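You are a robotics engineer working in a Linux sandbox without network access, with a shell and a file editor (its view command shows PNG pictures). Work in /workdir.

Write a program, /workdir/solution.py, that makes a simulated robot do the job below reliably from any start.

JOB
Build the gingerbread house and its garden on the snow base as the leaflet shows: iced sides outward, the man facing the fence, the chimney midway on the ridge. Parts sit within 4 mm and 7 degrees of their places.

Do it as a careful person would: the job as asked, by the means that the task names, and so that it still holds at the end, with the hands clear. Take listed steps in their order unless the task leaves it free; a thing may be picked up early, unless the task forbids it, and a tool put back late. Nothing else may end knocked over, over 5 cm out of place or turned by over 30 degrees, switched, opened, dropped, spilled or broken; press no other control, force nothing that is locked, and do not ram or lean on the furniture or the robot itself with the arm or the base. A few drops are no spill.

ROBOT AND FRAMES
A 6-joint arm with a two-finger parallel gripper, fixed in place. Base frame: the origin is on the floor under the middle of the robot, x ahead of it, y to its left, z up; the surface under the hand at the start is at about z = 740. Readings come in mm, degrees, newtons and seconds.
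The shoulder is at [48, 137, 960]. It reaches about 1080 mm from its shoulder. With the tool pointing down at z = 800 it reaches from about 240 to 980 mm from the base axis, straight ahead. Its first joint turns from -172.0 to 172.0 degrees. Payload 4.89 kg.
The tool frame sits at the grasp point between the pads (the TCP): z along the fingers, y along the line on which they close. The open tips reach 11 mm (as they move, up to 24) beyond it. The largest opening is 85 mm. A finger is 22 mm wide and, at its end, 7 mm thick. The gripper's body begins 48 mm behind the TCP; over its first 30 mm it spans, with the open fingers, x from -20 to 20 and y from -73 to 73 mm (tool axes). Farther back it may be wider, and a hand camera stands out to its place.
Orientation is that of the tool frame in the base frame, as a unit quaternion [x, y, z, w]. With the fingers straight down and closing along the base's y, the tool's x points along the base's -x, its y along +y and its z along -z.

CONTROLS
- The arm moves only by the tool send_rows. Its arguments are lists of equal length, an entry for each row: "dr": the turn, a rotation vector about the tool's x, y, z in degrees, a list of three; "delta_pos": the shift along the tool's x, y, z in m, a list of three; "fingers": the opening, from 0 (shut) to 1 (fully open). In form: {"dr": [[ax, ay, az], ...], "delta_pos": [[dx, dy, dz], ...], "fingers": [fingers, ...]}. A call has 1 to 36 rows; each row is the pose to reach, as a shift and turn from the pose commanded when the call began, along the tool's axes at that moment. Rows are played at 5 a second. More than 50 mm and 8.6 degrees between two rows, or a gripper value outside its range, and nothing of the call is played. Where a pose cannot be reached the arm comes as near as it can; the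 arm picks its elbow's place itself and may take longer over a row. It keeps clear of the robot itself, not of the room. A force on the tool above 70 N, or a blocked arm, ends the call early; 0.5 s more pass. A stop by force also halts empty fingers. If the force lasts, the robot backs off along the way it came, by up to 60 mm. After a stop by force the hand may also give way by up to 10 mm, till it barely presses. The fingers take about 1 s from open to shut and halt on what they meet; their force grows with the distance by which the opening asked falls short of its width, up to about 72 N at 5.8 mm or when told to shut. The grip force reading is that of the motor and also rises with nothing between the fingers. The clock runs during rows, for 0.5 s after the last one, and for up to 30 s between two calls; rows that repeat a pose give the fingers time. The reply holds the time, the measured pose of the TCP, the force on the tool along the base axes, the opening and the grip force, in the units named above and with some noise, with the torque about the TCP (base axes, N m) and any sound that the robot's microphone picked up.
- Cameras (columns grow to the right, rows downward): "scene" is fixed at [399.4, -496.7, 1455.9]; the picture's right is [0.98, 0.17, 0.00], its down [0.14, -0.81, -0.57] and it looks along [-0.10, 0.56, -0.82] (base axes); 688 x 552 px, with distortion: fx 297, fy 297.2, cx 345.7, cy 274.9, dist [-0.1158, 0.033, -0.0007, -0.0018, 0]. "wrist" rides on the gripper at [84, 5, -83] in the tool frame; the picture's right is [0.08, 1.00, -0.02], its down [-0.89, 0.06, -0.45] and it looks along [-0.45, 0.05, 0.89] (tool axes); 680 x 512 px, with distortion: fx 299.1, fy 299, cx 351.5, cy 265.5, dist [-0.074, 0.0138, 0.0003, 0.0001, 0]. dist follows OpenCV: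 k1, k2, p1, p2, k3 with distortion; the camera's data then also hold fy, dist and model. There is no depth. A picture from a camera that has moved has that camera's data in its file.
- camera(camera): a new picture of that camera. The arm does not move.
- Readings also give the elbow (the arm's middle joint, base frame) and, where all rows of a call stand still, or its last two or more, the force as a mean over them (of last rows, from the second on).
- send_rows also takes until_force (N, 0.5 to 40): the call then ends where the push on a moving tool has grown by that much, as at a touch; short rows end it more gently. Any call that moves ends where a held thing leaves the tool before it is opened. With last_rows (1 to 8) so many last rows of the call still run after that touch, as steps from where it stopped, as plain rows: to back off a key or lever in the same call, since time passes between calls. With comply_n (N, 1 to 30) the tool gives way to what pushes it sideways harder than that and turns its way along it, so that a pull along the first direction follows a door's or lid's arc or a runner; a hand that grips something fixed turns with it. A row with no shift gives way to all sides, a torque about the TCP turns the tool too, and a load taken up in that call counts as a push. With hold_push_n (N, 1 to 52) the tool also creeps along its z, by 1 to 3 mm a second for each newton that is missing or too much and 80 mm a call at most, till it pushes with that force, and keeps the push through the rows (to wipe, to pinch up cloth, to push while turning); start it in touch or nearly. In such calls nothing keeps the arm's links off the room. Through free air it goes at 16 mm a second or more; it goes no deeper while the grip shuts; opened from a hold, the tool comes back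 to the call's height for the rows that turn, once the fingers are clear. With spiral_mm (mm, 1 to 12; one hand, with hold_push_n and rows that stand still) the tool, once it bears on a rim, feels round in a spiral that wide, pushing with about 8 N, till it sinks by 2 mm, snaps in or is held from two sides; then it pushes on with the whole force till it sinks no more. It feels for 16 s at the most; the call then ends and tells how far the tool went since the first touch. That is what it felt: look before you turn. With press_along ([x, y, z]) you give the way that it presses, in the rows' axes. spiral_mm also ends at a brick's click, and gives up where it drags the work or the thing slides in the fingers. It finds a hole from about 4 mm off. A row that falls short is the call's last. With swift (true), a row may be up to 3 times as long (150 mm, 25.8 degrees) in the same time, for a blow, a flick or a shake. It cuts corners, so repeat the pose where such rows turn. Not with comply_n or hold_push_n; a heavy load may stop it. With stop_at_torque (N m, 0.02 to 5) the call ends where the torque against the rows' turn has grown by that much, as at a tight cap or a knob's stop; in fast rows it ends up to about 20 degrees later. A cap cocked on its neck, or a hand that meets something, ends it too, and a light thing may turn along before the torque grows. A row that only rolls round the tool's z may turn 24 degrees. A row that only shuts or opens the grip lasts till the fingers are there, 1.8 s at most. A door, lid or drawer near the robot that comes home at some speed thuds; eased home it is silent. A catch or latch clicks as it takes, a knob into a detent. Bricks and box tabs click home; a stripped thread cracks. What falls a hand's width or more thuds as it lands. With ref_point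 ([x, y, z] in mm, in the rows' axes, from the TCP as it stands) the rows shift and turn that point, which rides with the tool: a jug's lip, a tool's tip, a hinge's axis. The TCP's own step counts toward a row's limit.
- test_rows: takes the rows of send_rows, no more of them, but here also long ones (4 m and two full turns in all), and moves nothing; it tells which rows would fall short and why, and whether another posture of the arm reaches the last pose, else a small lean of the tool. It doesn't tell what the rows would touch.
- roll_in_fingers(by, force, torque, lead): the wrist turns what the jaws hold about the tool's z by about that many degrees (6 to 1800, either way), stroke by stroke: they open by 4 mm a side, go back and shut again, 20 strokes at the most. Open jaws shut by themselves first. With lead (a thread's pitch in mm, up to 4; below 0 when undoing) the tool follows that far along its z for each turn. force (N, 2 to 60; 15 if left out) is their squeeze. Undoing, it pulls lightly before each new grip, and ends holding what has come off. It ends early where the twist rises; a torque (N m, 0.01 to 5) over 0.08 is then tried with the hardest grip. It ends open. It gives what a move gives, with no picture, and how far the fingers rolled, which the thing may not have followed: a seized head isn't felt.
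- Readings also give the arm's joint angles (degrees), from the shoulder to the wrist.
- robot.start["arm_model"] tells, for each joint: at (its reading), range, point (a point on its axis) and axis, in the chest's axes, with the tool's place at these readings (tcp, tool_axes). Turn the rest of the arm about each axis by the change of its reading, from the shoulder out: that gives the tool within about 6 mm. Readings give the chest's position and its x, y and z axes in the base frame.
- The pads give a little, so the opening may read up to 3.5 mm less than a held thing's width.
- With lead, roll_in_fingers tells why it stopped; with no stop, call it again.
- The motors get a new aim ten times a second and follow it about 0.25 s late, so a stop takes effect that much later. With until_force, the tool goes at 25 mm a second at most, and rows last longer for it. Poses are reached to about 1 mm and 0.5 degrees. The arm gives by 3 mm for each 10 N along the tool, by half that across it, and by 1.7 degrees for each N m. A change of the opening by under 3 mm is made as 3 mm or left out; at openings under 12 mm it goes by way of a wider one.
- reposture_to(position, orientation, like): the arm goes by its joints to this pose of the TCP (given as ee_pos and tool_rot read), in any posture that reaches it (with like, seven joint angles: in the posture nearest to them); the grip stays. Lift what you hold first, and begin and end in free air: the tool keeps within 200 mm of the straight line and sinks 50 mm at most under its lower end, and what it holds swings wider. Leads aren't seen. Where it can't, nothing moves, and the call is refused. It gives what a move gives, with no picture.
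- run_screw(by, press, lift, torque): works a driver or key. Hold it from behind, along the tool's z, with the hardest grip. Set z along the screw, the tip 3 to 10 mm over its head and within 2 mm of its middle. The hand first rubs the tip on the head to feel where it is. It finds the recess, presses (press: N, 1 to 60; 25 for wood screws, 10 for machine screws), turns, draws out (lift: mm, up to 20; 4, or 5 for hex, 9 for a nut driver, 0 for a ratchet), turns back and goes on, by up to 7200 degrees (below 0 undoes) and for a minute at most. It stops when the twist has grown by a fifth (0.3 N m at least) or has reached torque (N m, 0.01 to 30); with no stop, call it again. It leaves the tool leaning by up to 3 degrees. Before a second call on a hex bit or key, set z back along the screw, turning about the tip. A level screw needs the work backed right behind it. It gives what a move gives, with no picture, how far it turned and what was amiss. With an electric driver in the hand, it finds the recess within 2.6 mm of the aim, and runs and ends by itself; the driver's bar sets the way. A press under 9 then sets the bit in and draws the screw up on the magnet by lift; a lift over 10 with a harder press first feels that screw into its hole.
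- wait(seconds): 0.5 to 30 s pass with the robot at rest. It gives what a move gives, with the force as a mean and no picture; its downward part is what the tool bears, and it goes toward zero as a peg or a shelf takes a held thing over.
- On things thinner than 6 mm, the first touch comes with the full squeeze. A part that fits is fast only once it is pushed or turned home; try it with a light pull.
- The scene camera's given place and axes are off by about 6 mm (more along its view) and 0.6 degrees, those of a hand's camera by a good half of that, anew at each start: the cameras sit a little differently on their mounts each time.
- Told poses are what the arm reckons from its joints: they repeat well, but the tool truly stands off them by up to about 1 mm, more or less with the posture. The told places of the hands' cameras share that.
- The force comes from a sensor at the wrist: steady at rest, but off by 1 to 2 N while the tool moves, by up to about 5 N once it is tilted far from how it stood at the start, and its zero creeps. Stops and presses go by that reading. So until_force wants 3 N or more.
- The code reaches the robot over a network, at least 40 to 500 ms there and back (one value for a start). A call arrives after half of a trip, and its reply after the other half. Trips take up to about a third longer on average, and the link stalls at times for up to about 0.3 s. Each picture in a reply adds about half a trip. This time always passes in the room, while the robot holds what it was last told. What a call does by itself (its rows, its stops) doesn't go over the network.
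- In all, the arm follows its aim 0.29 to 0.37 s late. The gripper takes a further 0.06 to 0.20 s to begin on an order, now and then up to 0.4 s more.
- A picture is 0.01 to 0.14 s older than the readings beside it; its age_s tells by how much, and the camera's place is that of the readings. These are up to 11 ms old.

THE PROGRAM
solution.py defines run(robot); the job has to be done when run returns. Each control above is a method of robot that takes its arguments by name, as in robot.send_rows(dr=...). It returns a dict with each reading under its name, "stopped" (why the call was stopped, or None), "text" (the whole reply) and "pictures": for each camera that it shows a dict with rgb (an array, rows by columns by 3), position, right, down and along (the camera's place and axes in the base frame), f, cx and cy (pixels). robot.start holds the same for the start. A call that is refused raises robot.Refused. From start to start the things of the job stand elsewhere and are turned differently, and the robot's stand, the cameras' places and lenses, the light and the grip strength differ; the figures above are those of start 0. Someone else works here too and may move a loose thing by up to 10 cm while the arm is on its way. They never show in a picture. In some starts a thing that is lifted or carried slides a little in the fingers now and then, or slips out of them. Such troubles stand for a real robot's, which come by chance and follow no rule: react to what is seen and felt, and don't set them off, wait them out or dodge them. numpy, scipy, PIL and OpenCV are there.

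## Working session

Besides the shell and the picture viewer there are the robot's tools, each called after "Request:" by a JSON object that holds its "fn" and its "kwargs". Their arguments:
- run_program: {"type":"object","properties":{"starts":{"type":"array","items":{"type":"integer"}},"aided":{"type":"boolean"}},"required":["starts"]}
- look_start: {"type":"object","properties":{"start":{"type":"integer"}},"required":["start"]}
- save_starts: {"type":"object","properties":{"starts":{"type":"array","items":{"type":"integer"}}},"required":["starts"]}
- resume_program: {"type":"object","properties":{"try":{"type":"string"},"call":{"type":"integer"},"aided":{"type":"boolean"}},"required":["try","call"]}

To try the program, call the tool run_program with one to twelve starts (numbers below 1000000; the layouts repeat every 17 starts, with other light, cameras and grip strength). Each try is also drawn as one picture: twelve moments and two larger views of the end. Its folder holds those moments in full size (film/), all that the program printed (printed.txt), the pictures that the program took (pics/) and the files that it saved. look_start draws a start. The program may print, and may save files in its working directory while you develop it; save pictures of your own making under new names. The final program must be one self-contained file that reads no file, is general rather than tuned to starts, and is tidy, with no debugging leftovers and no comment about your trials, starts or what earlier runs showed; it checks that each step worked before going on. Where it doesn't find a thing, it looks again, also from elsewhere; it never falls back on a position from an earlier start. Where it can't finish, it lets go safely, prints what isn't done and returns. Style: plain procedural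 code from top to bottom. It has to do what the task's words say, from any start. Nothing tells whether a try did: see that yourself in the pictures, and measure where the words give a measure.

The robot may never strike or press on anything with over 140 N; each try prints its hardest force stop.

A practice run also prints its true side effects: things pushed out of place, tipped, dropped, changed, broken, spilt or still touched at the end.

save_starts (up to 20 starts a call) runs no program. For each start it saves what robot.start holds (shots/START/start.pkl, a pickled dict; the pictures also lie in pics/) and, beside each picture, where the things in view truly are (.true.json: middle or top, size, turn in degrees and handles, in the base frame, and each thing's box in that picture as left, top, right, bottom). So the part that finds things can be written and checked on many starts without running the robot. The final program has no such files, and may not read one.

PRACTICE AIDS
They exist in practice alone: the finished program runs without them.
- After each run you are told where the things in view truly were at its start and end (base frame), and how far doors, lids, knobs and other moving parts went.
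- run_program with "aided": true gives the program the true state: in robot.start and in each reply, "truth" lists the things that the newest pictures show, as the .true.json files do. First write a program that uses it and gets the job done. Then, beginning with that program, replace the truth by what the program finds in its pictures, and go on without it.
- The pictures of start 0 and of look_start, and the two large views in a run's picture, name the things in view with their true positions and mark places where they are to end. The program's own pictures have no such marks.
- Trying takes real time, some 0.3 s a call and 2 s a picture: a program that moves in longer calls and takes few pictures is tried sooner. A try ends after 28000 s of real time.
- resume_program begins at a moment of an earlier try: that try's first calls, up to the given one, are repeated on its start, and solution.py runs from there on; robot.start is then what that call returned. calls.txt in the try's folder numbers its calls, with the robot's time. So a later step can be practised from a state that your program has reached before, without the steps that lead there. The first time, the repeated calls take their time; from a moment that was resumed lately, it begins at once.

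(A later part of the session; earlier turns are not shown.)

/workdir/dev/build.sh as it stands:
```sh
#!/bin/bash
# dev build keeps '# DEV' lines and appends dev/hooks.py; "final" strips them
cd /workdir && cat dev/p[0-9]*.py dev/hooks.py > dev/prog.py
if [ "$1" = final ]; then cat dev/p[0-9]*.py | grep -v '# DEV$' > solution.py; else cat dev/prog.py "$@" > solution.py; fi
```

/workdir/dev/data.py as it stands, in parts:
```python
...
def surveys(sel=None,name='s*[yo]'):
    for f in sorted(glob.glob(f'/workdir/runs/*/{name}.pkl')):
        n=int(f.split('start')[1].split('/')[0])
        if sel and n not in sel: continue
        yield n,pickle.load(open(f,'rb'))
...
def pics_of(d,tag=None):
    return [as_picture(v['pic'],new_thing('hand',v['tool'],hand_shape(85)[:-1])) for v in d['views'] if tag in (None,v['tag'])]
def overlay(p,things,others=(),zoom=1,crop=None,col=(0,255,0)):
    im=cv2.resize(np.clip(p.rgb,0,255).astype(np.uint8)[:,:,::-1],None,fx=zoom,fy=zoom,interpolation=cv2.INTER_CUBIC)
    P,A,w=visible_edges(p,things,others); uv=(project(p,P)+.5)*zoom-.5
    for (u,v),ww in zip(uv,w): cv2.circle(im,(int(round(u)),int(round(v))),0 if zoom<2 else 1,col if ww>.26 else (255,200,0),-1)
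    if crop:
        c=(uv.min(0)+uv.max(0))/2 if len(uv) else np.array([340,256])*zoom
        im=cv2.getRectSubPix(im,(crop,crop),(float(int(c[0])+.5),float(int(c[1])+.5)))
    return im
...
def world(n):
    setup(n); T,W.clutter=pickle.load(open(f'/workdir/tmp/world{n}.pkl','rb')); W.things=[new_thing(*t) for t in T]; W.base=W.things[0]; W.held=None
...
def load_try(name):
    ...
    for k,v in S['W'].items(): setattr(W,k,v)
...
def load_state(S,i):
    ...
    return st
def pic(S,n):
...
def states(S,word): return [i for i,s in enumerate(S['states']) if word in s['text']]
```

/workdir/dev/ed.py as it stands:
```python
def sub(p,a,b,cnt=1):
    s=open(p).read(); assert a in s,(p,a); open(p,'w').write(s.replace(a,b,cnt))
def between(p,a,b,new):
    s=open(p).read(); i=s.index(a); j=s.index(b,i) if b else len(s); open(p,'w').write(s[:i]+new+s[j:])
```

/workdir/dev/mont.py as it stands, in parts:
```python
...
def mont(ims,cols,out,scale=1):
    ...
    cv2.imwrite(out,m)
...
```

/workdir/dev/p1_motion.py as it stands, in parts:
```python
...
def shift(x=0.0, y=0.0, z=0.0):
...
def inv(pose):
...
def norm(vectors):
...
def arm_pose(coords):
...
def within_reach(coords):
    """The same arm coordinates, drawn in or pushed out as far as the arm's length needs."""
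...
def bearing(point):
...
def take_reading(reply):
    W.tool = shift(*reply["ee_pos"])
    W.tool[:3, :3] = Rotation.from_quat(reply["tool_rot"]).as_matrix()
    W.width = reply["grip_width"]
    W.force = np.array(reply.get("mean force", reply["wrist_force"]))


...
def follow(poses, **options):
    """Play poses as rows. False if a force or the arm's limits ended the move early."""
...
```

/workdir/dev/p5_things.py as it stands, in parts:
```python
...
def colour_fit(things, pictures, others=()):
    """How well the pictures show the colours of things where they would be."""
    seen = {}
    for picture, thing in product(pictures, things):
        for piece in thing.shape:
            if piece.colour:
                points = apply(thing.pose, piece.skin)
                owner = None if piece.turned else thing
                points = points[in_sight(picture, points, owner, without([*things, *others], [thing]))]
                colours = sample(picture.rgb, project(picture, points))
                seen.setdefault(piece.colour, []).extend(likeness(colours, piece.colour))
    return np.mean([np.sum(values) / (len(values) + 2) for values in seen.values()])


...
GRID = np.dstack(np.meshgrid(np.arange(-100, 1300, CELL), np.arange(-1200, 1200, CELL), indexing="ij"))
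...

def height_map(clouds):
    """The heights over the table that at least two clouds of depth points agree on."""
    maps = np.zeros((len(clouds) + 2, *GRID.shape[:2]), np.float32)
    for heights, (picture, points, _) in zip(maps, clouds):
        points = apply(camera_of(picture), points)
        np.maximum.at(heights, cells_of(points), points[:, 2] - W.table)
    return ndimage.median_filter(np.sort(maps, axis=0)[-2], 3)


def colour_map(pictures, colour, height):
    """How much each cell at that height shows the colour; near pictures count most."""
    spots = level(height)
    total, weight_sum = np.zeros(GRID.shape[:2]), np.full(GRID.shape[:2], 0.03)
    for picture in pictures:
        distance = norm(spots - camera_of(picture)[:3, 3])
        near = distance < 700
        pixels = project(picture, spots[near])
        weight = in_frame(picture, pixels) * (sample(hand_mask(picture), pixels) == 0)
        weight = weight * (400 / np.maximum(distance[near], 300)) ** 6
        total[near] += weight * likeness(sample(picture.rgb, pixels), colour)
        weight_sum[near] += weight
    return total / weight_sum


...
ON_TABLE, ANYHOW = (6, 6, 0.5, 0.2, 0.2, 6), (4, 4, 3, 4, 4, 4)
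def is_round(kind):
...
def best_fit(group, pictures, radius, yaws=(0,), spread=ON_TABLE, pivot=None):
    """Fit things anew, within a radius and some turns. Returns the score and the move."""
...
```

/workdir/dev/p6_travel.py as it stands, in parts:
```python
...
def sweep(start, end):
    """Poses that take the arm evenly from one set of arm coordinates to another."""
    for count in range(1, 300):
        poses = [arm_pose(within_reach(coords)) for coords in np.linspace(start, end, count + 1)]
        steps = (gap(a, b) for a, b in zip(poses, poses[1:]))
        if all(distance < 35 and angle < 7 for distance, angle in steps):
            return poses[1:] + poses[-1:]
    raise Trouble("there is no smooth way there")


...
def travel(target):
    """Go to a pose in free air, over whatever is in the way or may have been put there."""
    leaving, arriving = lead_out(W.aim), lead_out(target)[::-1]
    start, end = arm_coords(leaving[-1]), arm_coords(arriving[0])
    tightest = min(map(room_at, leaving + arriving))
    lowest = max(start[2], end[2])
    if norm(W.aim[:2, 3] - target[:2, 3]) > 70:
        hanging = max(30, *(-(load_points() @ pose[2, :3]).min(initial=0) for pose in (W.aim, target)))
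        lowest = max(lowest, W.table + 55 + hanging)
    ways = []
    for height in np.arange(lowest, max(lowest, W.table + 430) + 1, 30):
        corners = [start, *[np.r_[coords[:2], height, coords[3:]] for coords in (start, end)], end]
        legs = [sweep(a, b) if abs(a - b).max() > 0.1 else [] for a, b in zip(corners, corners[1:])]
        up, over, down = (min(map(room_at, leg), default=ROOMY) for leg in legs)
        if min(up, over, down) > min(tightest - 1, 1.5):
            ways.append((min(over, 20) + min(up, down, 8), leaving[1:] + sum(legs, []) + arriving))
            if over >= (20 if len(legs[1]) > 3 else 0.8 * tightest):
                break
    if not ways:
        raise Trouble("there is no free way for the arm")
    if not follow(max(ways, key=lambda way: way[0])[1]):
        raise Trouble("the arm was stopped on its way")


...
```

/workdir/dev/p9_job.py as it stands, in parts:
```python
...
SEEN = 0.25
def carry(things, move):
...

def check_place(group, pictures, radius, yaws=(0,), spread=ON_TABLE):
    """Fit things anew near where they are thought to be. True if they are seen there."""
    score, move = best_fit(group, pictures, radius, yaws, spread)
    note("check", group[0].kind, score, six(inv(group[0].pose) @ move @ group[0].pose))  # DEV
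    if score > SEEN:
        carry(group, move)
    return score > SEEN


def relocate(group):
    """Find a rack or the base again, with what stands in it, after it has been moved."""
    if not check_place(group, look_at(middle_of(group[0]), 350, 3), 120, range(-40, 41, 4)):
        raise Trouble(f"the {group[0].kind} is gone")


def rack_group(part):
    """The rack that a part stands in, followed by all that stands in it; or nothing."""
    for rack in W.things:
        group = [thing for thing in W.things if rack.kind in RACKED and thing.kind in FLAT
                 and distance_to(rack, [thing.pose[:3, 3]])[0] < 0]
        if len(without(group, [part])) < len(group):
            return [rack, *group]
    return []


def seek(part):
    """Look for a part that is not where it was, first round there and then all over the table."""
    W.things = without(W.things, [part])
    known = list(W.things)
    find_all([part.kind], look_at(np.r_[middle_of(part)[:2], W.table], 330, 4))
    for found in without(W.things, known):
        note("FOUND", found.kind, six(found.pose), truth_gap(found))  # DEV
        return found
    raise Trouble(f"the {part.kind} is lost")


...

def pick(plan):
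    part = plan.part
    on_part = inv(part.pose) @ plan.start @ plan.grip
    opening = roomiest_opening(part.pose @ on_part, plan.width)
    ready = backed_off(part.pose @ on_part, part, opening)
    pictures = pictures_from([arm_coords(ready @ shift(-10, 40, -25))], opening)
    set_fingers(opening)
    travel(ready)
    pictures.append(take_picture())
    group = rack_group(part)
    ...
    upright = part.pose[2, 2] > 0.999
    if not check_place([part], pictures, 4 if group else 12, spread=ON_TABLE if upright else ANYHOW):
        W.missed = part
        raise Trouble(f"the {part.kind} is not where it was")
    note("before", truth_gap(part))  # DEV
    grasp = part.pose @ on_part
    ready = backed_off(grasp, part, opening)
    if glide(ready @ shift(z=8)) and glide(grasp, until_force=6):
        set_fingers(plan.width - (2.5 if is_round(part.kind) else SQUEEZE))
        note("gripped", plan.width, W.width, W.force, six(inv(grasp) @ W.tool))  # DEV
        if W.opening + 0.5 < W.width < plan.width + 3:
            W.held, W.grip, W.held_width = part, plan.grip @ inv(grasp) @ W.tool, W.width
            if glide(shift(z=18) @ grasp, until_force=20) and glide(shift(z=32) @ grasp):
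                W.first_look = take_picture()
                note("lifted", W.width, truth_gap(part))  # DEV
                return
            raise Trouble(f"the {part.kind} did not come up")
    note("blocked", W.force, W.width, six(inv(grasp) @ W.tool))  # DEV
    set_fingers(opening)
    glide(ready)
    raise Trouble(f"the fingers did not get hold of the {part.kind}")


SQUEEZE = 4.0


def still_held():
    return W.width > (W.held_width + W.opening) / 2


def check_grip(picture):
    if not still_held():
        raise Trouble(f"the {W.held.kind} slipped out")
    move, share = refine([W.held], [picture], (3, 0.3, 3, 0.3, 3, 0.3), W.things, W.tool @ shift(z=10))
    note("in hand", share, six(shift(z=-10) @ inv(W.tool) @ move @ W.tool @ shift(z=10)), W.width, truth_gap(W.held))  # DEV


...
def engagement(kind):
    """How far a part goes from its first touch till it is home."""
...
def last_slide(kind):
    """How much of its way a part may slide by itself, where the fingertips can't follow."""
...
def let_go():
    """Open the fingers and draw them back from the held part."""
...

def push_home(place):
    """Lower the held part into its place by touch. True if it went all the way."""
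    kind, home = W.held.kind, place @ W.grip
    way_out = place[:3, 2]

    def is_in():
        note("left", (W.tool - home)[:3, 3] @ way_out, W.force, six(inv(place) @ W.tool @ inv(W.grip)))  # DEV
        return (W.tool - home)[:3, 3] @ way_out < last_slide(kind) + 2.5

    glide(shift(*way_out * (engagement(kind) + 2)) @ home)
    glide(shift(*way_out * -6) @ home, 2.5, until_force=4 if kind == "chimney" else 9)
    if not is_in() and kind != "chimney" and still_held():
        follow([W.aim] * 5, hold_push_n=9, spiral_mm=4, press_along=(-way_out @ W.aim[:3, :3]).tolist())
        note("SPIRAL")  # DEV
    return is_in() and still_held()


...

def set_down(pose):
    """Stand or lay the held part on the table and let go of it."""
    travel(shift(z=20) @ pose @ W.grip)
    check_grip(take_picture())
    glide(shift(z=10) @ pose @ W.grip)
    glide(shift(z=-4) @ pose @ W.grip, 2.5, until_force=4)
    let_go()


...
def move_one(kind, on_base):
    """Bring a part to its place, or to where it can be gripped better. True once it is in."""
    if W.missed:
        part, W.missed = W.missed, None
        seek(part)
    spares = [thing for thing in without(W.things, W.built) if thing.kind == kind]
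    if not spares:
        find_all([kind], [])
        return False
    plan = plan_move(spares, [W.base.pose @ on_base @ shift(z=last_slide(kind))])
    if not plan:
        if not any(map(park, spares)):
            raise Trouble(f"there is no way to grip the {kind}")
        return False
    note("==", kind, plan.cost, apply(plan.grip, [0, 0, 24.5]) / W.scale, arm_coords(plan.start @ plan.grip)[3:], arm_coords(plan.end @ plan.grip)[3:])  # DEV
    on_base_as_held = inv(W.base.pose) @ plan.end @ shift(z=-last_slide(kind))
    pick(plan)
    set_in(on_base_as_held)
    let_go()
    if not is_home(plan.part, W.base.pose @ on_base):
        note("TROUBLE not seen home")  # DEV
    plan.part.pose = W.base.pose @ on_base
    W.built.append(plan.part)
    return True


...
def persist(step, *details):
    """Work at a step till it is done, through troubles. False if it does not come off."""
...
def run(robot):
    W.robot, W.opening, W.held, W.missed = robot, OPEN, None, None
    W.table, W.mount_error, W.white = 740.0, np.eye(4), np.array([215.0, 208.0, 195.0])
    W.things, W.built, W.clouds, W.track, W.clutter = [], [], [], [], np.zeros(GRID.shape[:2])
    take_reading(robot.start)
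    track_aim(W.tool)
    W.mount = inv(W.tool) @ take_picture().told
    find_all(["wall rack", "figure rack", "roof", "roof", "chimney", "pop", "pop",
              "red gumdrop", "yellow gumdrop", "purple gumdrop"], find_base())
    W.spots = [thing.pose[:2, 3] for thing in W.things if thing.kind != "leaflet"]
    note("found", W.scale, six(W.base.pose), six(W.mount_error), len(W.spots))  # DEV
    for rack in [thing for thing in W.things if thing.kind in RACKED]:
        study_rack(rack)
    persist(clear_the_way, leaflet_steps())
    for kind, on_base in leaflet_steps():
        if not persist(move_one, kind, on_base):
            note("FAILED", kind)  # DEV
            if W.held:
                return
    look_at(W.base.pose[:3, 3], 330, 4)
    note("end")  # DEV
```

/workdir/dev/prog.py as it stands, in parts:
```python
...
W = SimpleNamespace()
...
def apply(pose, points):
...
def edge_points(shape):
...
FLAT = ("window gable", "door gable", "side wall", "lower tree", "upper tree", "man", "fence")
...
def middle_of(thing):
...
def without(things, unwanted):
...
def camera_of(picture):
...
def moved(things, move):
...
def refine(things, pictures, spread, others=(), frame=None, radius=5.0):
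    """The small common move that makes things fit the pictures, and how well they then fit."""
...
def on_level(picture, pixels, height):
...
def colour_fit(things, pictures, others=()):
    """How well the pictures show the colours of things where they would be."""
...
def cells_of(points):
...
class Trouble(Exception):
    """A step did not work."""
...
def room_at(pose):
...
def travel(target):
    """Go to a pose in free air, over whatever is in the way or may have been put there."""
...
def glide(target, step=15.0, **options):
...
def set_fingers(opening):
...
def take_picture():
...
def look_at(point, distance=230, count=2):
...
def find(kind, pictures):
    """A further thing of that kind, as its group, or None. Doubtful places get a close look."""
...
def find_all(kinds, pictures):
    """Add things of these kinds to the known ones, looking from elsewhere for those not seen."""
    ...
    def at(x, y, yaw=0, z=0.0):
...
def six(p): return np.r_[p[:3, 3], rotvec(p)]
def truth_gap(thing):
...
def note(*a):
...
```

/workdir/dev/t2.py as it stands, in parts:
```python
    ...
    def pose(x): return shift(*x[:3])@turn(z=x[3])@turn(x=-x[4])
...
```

View /workdir/tmp/a.png

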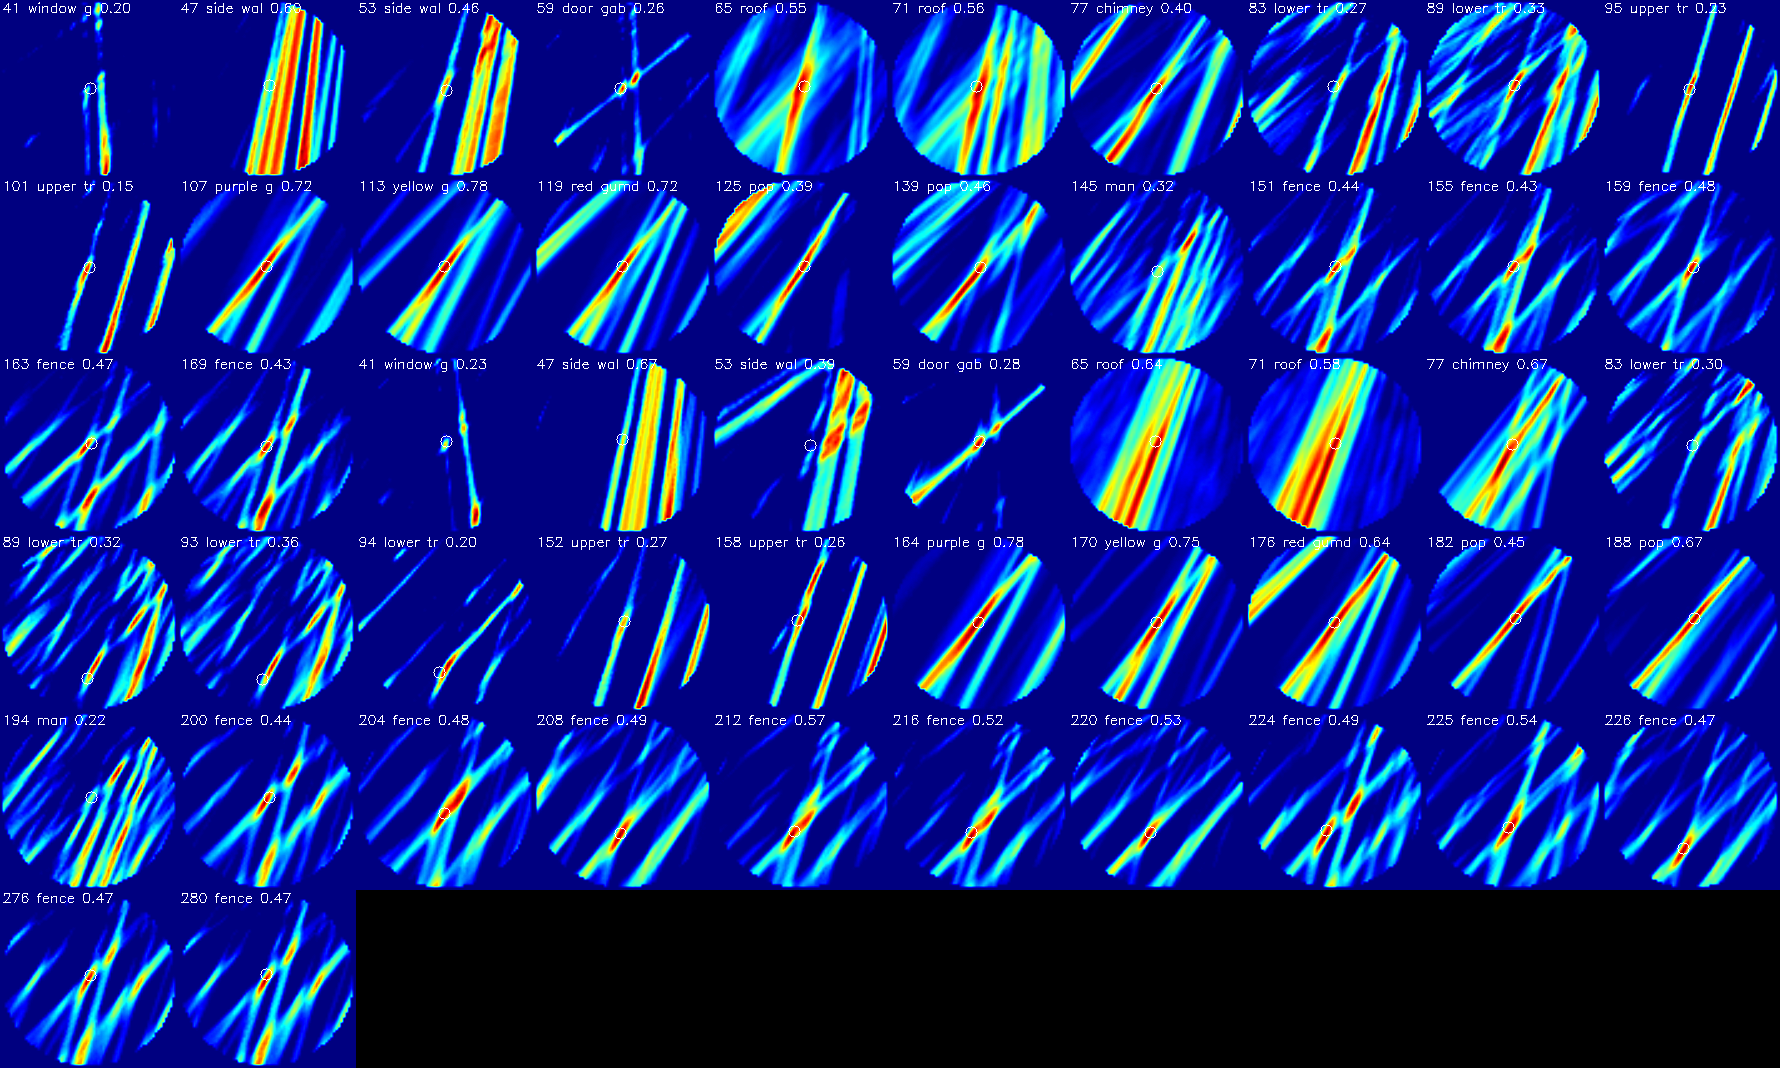

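```bash
cd /workdir/dev && cat > t24.py <<'E'
from data import *
ims=[]
for name,ns in (('015_start214',(89,200)),('015_start213',(151,))):
  S=load_try(name)
  for n in ns:
    i=[k for k,s in enumerate(S['states']) if s['pics']==n][1]; load_state(S,i); p=pic(S,n)
    others=without(W.things,W.built)
    print(n,refine(W.built,[p],(2,2,.2,0,0,.5),others)[1],colour_fit(W.built,[p],others),refine(W.built[:1],[p],(2,2,.2,0,0,.5),W.things)[1],colour_fit(W.built[:1],[p],W.things))
    ims.append(overlay(p,W.built,W.things))
mont(ims,3,'/workdir/tmp/a.png')
E
OMP_NUM_THREADS=1 python t24.py
```

```text
89 0.5958356539919651 0.18105334347504293 0.6209013280087866 0.7242133739001717
200 0.428387620186833 0.30000610920633936 0.576624994083855 0.6070495856791139
151 0.4697306859613874 0.22809457876925712 0.48052715122168804 0.6620069594081954
```

View /workdir/tmp/a.png

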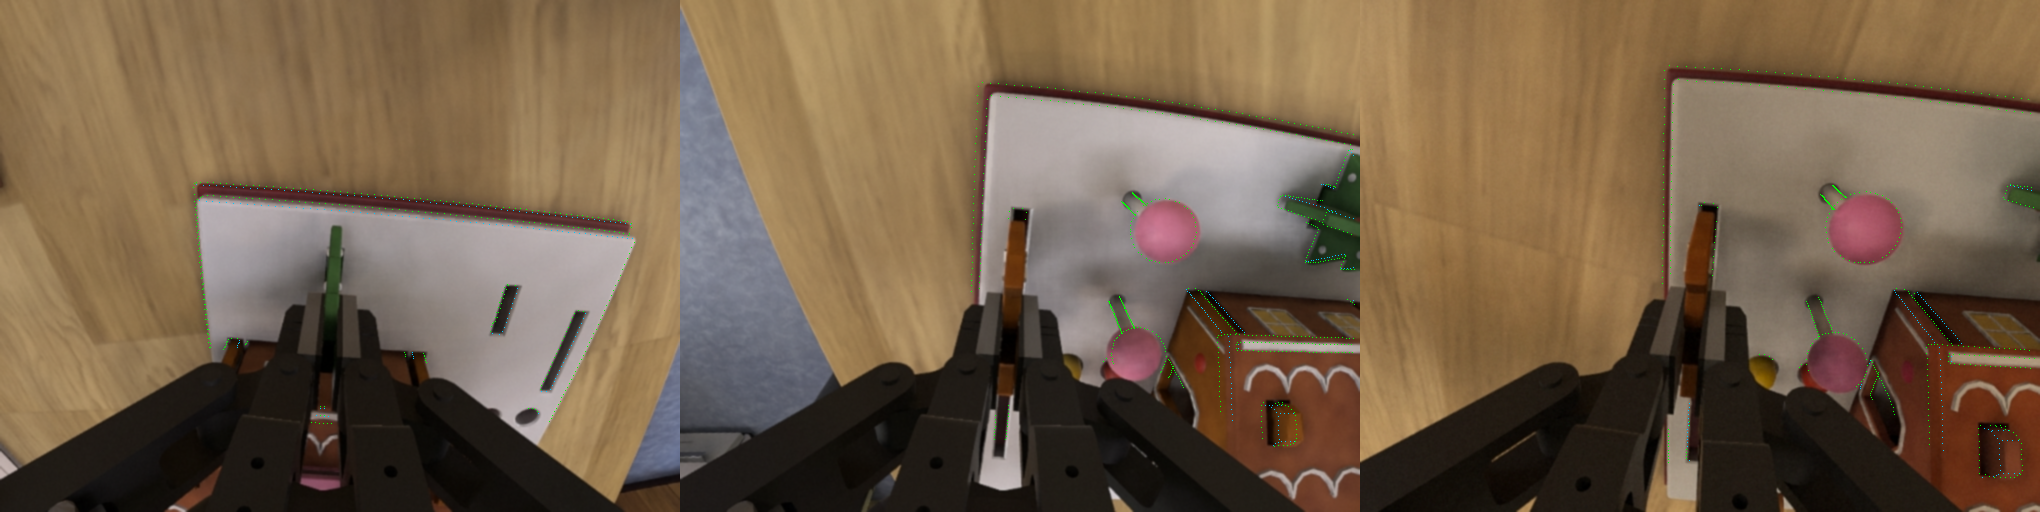

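```bash
cd /workdir/dev && cat > t25.py <<'E'
from data import *
S=load_try('015_start214'); load_state(S,states(S,'==')[0])
for c,kw,r in S['calls']:
    if c in (757,759): print(c,r['ee_pos'],W.table)
def topmap(z=2):
    im=cv2.applyColorMap(np.clip(W.clutter,0,255).astype(np.uint8),cv2.COLORMAP_JET)
    for t in W.things:
        im[cells_of(apply(t.pose,edge_points(t.shape)))]=255
    return im
im=topmap()
for c,kw,r in S['calls']:
    if c in (757,759): i,j=cells_of(np.array(r['ee_pos'])); cv2.circle(im,(int(j),int(i)),3,(255,0,255),-1)
mont([cv2.resize(im[::-1,::-1],None,fx=1.46,fy=1.46),cv2.imread(S['files'][271])],2,'/workdir/tmp/a.png')
E
python t25.py
```

```text
757 [656.0, -816.3, 868.1] 736.152876114864
759 [782.6, -587.5, 873.6] 736.152876114864
```

View /workdir/tmp/a.png

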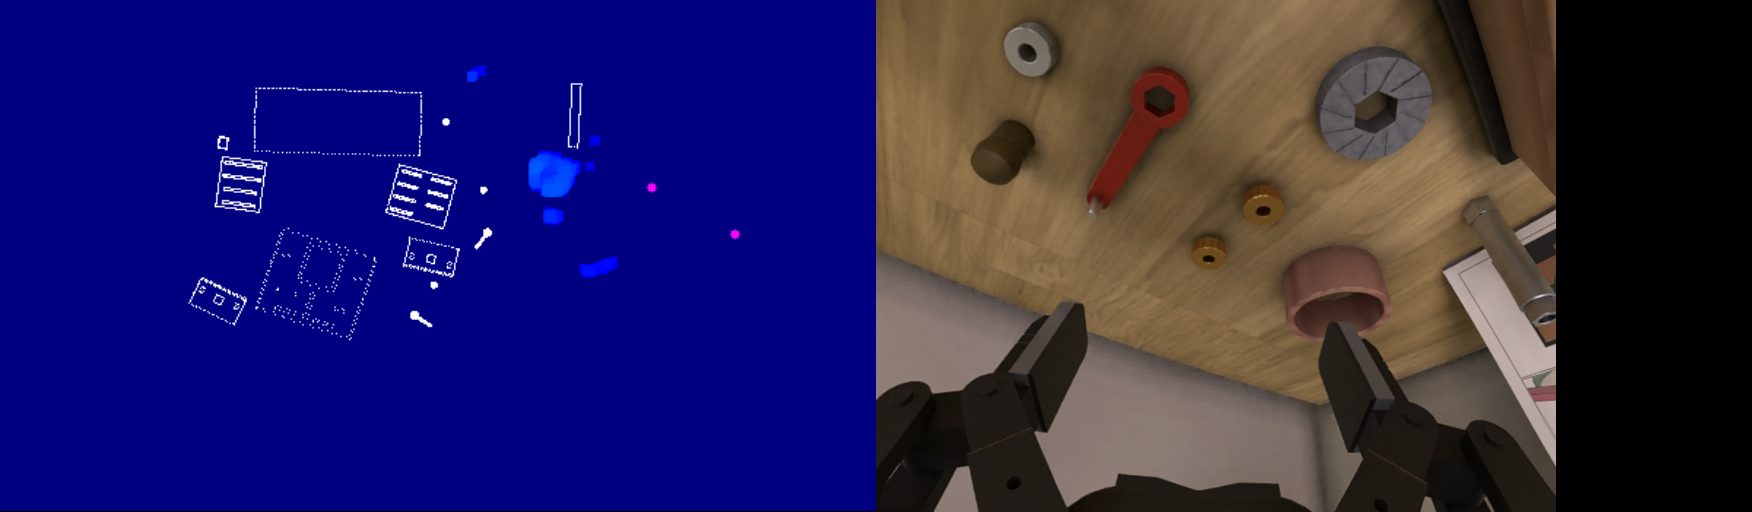

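```bash
cd /workdir/dev && cat > /tmp/e.py <<'E'
import sys; sys.path.insert(0,'/workdir/dev')
from ed import *
sub('p1_motion.py','''    W.width = reply["grip_width"]
    W.force = np.array(reply.get("mean force", reply["wrist_force"]))
''','''    W.width, W.squeeze = reply["grip_width"], reply["finger_force"]
    W.force = np.array(reply.get("mean force", reply["wrist_force"]))  # DEV
''')
between('p5_things.py','def height_map','def colour_map','''def height_map(clouds):
    """The heights over the table that two clouds of depth points agree on. What is unseen counts as tall."""
    maps = np.zeros((len(clouds) + 2, *GRID.shape[:2]), np.float32)
    seen = np.zeros(GRID.shape[:2], bool)
    for heights, (picture, points, _) in zip(maps, clouds):
        points = apply(camera_of(picture), points)
        np.maximum.at(heights, cells_of(points), points[:, 2] - W.table)
        seen |= norm(GRID - on_level(picture, picture.centre, W.table)[0, :2]) < 330
    return np.maximum(ndimage.median_filter(np.sort(maps, axis=0)[-2], 3), 250 * ~seen)


''')
sub('p5_things.py','''    return np.mean([np.sum(values) / (len(values) + 2) for values in seen.values()])''',
'''    return np.mean([np.sum(values) / (len(values) + 2) for values in seen.values() if values] or [0])''')
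between('p9_job.py','def check_place','def rack_group','''def check_place(group, pictures, radius, yaws=(0,), spread=ON_TABLE):
    """Fit things anew near where they are thought to be. True if they are seen there."""
    score, move = best_fit(group, pictures, radius, yaws, spread)
    note("check", group[0].kind, score, six(inv(group[0].pose) @ move @ group[0].pose))  # DEV
    if score > SEEN:
        carry(W.built if group[0] is W.base else group, move)
    return score > SEEN


def relocate(group):
    """Find a rack or the base again, with what stands in it, after it has been moved."""
    if not check_place(group, look_at(middle_of(group[0]), 350, 3), 120, range(-40, 41, 4)):
        raise Trouble(f"the {group[0].kind} is gone")


''')
between('p9_job.py','def pick(plan)','    part = plan.part','''def close_on(kind, width):
    """Close the fingers; on a soft sweet, by tries and only as hard as needed. True if they meet something."""
    if is_round(kind):
        for squeeze in (1.6, 2.4, 3.4, 4.6):
            set_fingers(width + 3)
            set_fingers(width - squeeze)
            take_reading(W.robot.wait(seconds=0.5))
            note("soft", squeeze, W.width, W.squeeze)  # DEV
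            if W.squeeze > 2.8:
                break
    else:
        set_fingers(width - 4.5)
    return W.squeeze > 0.6 and max(1.5, width - 6) < W.width < width + 3


def pick(plan):
''')
sub('p9_job.py','''        set_fingers(plan.width - (2.5 if is_round(part.kind) else SQUEEZE))
        note("gripped", plan.width, W.width, W.force, six(inv(grasp) @ W.tool))  # DEV
        if W.opening + 0.5 < W.width < plan.width + 3:
''','''        if close_on(part.kind, plan.width):
            note("gripped", plan.width, W.width, W.squeeze, six(inv(grasp) @ W.tool))  # DEV
''')
sub('p9_job.py','''                W.first_look = take_picture()
                note("lifted", W.width, truth_gap(part))  # DEV
''','')
between('p9_job.py','SQUEEZE = 4.0','def check_grip','''def still_held():
    return W.squeeze > 0.6 and W.width > 0.65 * W.held_width


''')
between('p9_job.py','def push_home','def set_down','''HOVER = 24.0


def touch_down(place):
    """Lower the held part toward a place till it meets something. Returns how far short it is."""
    gentle = is_round(W.held.kind) or W.held.kind == "chimney"
    glide(place @ shift(z=-6) @ W.grip, 3, until_force=3.5 if gentle else 9)
    if not still_held():
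        raise Trouble(f"the {W.held.kind} slipped out")
    note("left", six(inv(place) @ W.tool @ inv(W.grip)), W.force)  # DEV
    return (inv(place) @ W.tool @ inv(W.grip))[2, 3]


def feel_slide(place, short):
    """Touch the base beside a place, to tell how far the held part has slid down in the fingers."""
    rim = shift(z=engagement(W.held.kind))
    beside = max((place @ shift(y=side) @ rim for side in (-6, 6)),
                 key=lambda pose: room_at(pose @ shift(z=10) @ W.grip))
    way = [pose @ shift(z=short + 5) @ W.grip for pose in (place @ rim, beside)]
    follow([way[0], way[0], way[1]])
    slide = touch_down(beside)
    note("SLID", slide)  # DEV
    follow([way[1], way[1], way[0]])
    W.grip = shift(z=max(slide, 0)) @ W.grip


def push_home(place):
    """Lower the held part into its place by touch. True if it went all the way."""
    kind = W.held.kind
    allowed = {"chimney": 20, "upper tree": 30, "roof": 6}.get(kind, 2.5 + last_slide(kind))
    short = touch_down(place)
    if short > allowed and kind not in ("chimney", "upper tree", "roof"):
        feel_slide(place, short)
        short = touch_down(place)
    if short > allowed and (kind in FLAT or kind == "roof"):
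        follow([W.aim] * 5, hold_push_n=9, spiral_mm=4, press_along=(-place[:3, 2] @ W.aim[:3, :3]).tolist())
        short = (inv(place) @ W.tool @ inv(W.grip))[2, 3]
        note("SPIRAL", short)  # DEV
    return short <= allowed and still_held()


def set_in(on_base):
    """Carry the held part to a place, given in the base's frame, and set it in."""
    above = on_base @ shift(z=engagement(W.held.kind) + HOVER)
    for _ in range(3):
        asides = [W.base.pose @ above @ shift(x, y, 6) @ W.grip
                  for x, y in ((0, 0), (4, 0), (-4, 0), (0, 4), (0, -4))]
        travel(max(asides, key=lambda pose: min(4, room_at(pose))))
        picture = take_picture()
        check_grip(picture)
        if not check_place([W.base], [picture], 4, spread=(2, 2, 0.2, 0, 0, 0.5)):
            relocate([W.base])
            continue
        glide(W.base.pose @ above @ W.grip)
        if push_home(W.base.pose @ on_base):
            return
        glide(W.base.pose @ above @ W.grip)
    raise Trouble(f"the {W.held.kind} did not go into its place")


''')
sub('p9_job.py','''    travel(shift(z=20) @ pose @ W.grip)
    check_grip(take_picture())
    glide(shift(z=10) @ pose @ W.grip)
    glide(shift(z=-4) @ pose @ W.grip, 2.5, until_force=4)
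    let_go()
''','''    travel(shift(z=HOVER) @ pose @ W.grip)
    check_grip(take_picture())
    glide(shift(z=-4) @ pose @ W.grip, 3, until_force=4)
    W.grip = inv(pose) @ W.tool
    let_go()
''')
sub('p9_job.py','''        if not persist(move_one, kind, on_base):
            note("FAILED", kind)  # DEV''','''        if not persist(move_one, kind, on_base):
            W.missed = None
            note("FAILED", kind)  # DEV''')
sub('p9_job.py','''    if not spares:
        find_all([kind], [])
        return False
''','''    if not spares:
        return False
''')
sub('p9_job.py','''    find_all([part.kind], look_at(np.r_[middle_of(part)[:2], W.table], 330, 4))
    for found in without(W.things, known):
''','''    pictures = look_at(np.r_[middle_of(part)[:2], W.table], 330, 4)
    note("SEEK", part.kind, six(part.pose), truth_gap(part))  # DEV
    W.things += find(part.kind, pictures) or []
    for found in without(W.things, known):
''')
E
python /tmp/e.py && ./build.sh && cat > t25.py <<'E'
from data import *
for n,d in surveys(name='stereo'):
    world(n); P=pics_of(d,'survey')
    cen=np.array([on_level(p,p.centre,W.table)[0,:2] for p in P])
    mid=bearing(W.base.pose[:3,3]); W.mount=inv(P[0].hand.pose)@P[0].told; C=[]
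    for sw,r in [(s,430) for s in (-65,-38,-11,16)]+[(s,750) for s in (28,10,-8,-26,-44,-62)]:
        c=arm_pose(within_reach(np.array([mid+sw,r,W.table+330,0,0,0.])))@W.mount; C.append((c[:3,3]+c[:3,2]*(W.table-c[2,3])/c[2,2])[:2])
    print(n,sorted([(round(norm(np.array(C)-middle_of(t)[:2]).min()),t.kind) for t in W.things if t.kind!='leaflet'])[-2:])
E
python t25.py
```

```text
204 [(175, 'roof'), (191, 'yellow gumdrop')]
205 [(165, 'pop'), (216, 'red gumdrop')]
206 [(175, 'upper tree'), (180, 'purple gumdrop')]
207 [(170, 'side wall'), (179, 'yellow gumdrop')]
208 [(161, 'man'), (166, 'door gable')]
209 [(202, 'roof'), (248, 'purple gumdrop')]
210 [(216, 'purple gumdrop'), (233, 'pop')]
211 [(166, 'yellow gumdrop'), (171, 'door gable')]
212 [(140, 'roof'), (154, 'door gable')]
```

```bash
cd /workdir/dev && sed -i 's/round(norm(np.array(C)-middle_of(t)\[:2\]).min())/round(np.sort(norm(np.array(C)-middle_of(t)[:2]))[1])/' t25.py && python t25.py
```

```text
204 [(270, 'side wall'), (289, 'yellow gumdrop')]
205 [(271, 'roof'), (282, 'man')]
206 [(247, 'roof'), (256, 'yellow gumdrop')]
207 [(261, 'upper tree'), (268, 'upper tree')]
208 [(255, 'roof'), (264, 'roof')]
209 [(270, 'side wall'), (280, 'man')]
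210 [(236, 'yellow gumdrop'), (263, 'pop')]
211 [(280, 'roof'), (281, 'fence')]
212 [(274, 'lower tree'), (282, 'lower tree')]
```

```bash
cd /workdir/dev && cat > /tmp/e.py <<'E'
import sys; sys.path.insert(0,'/workdir/dev')
from ed import *
sub('p5_things.py',"seen = np.zeros(GRID.shape[:2], bool)","views = np.zeros(GRID.shape[:2])")
sub('p5_things.py',"seen |= norm(GRID - on_level(picture, picture.centre, W.table)[0, :2]) < 330","views += norm(GRID - on_level(picture, picture.centre, W.table)[0, :2]) < 410")
sub('p5_things.py',"250 * ~seen","250 * (views < 2)")
sub('p6_travel.py',"distance < 35 and angle < 7","distance < 42 and angle < 8")
sub('p6_travel.py',"W.table + 55 + hanging","W.table + 60 + hanging")
E
python /tmp/e.py && ./build.sh && cd .. && python -c "import solution"
```

```text
(no output)
```

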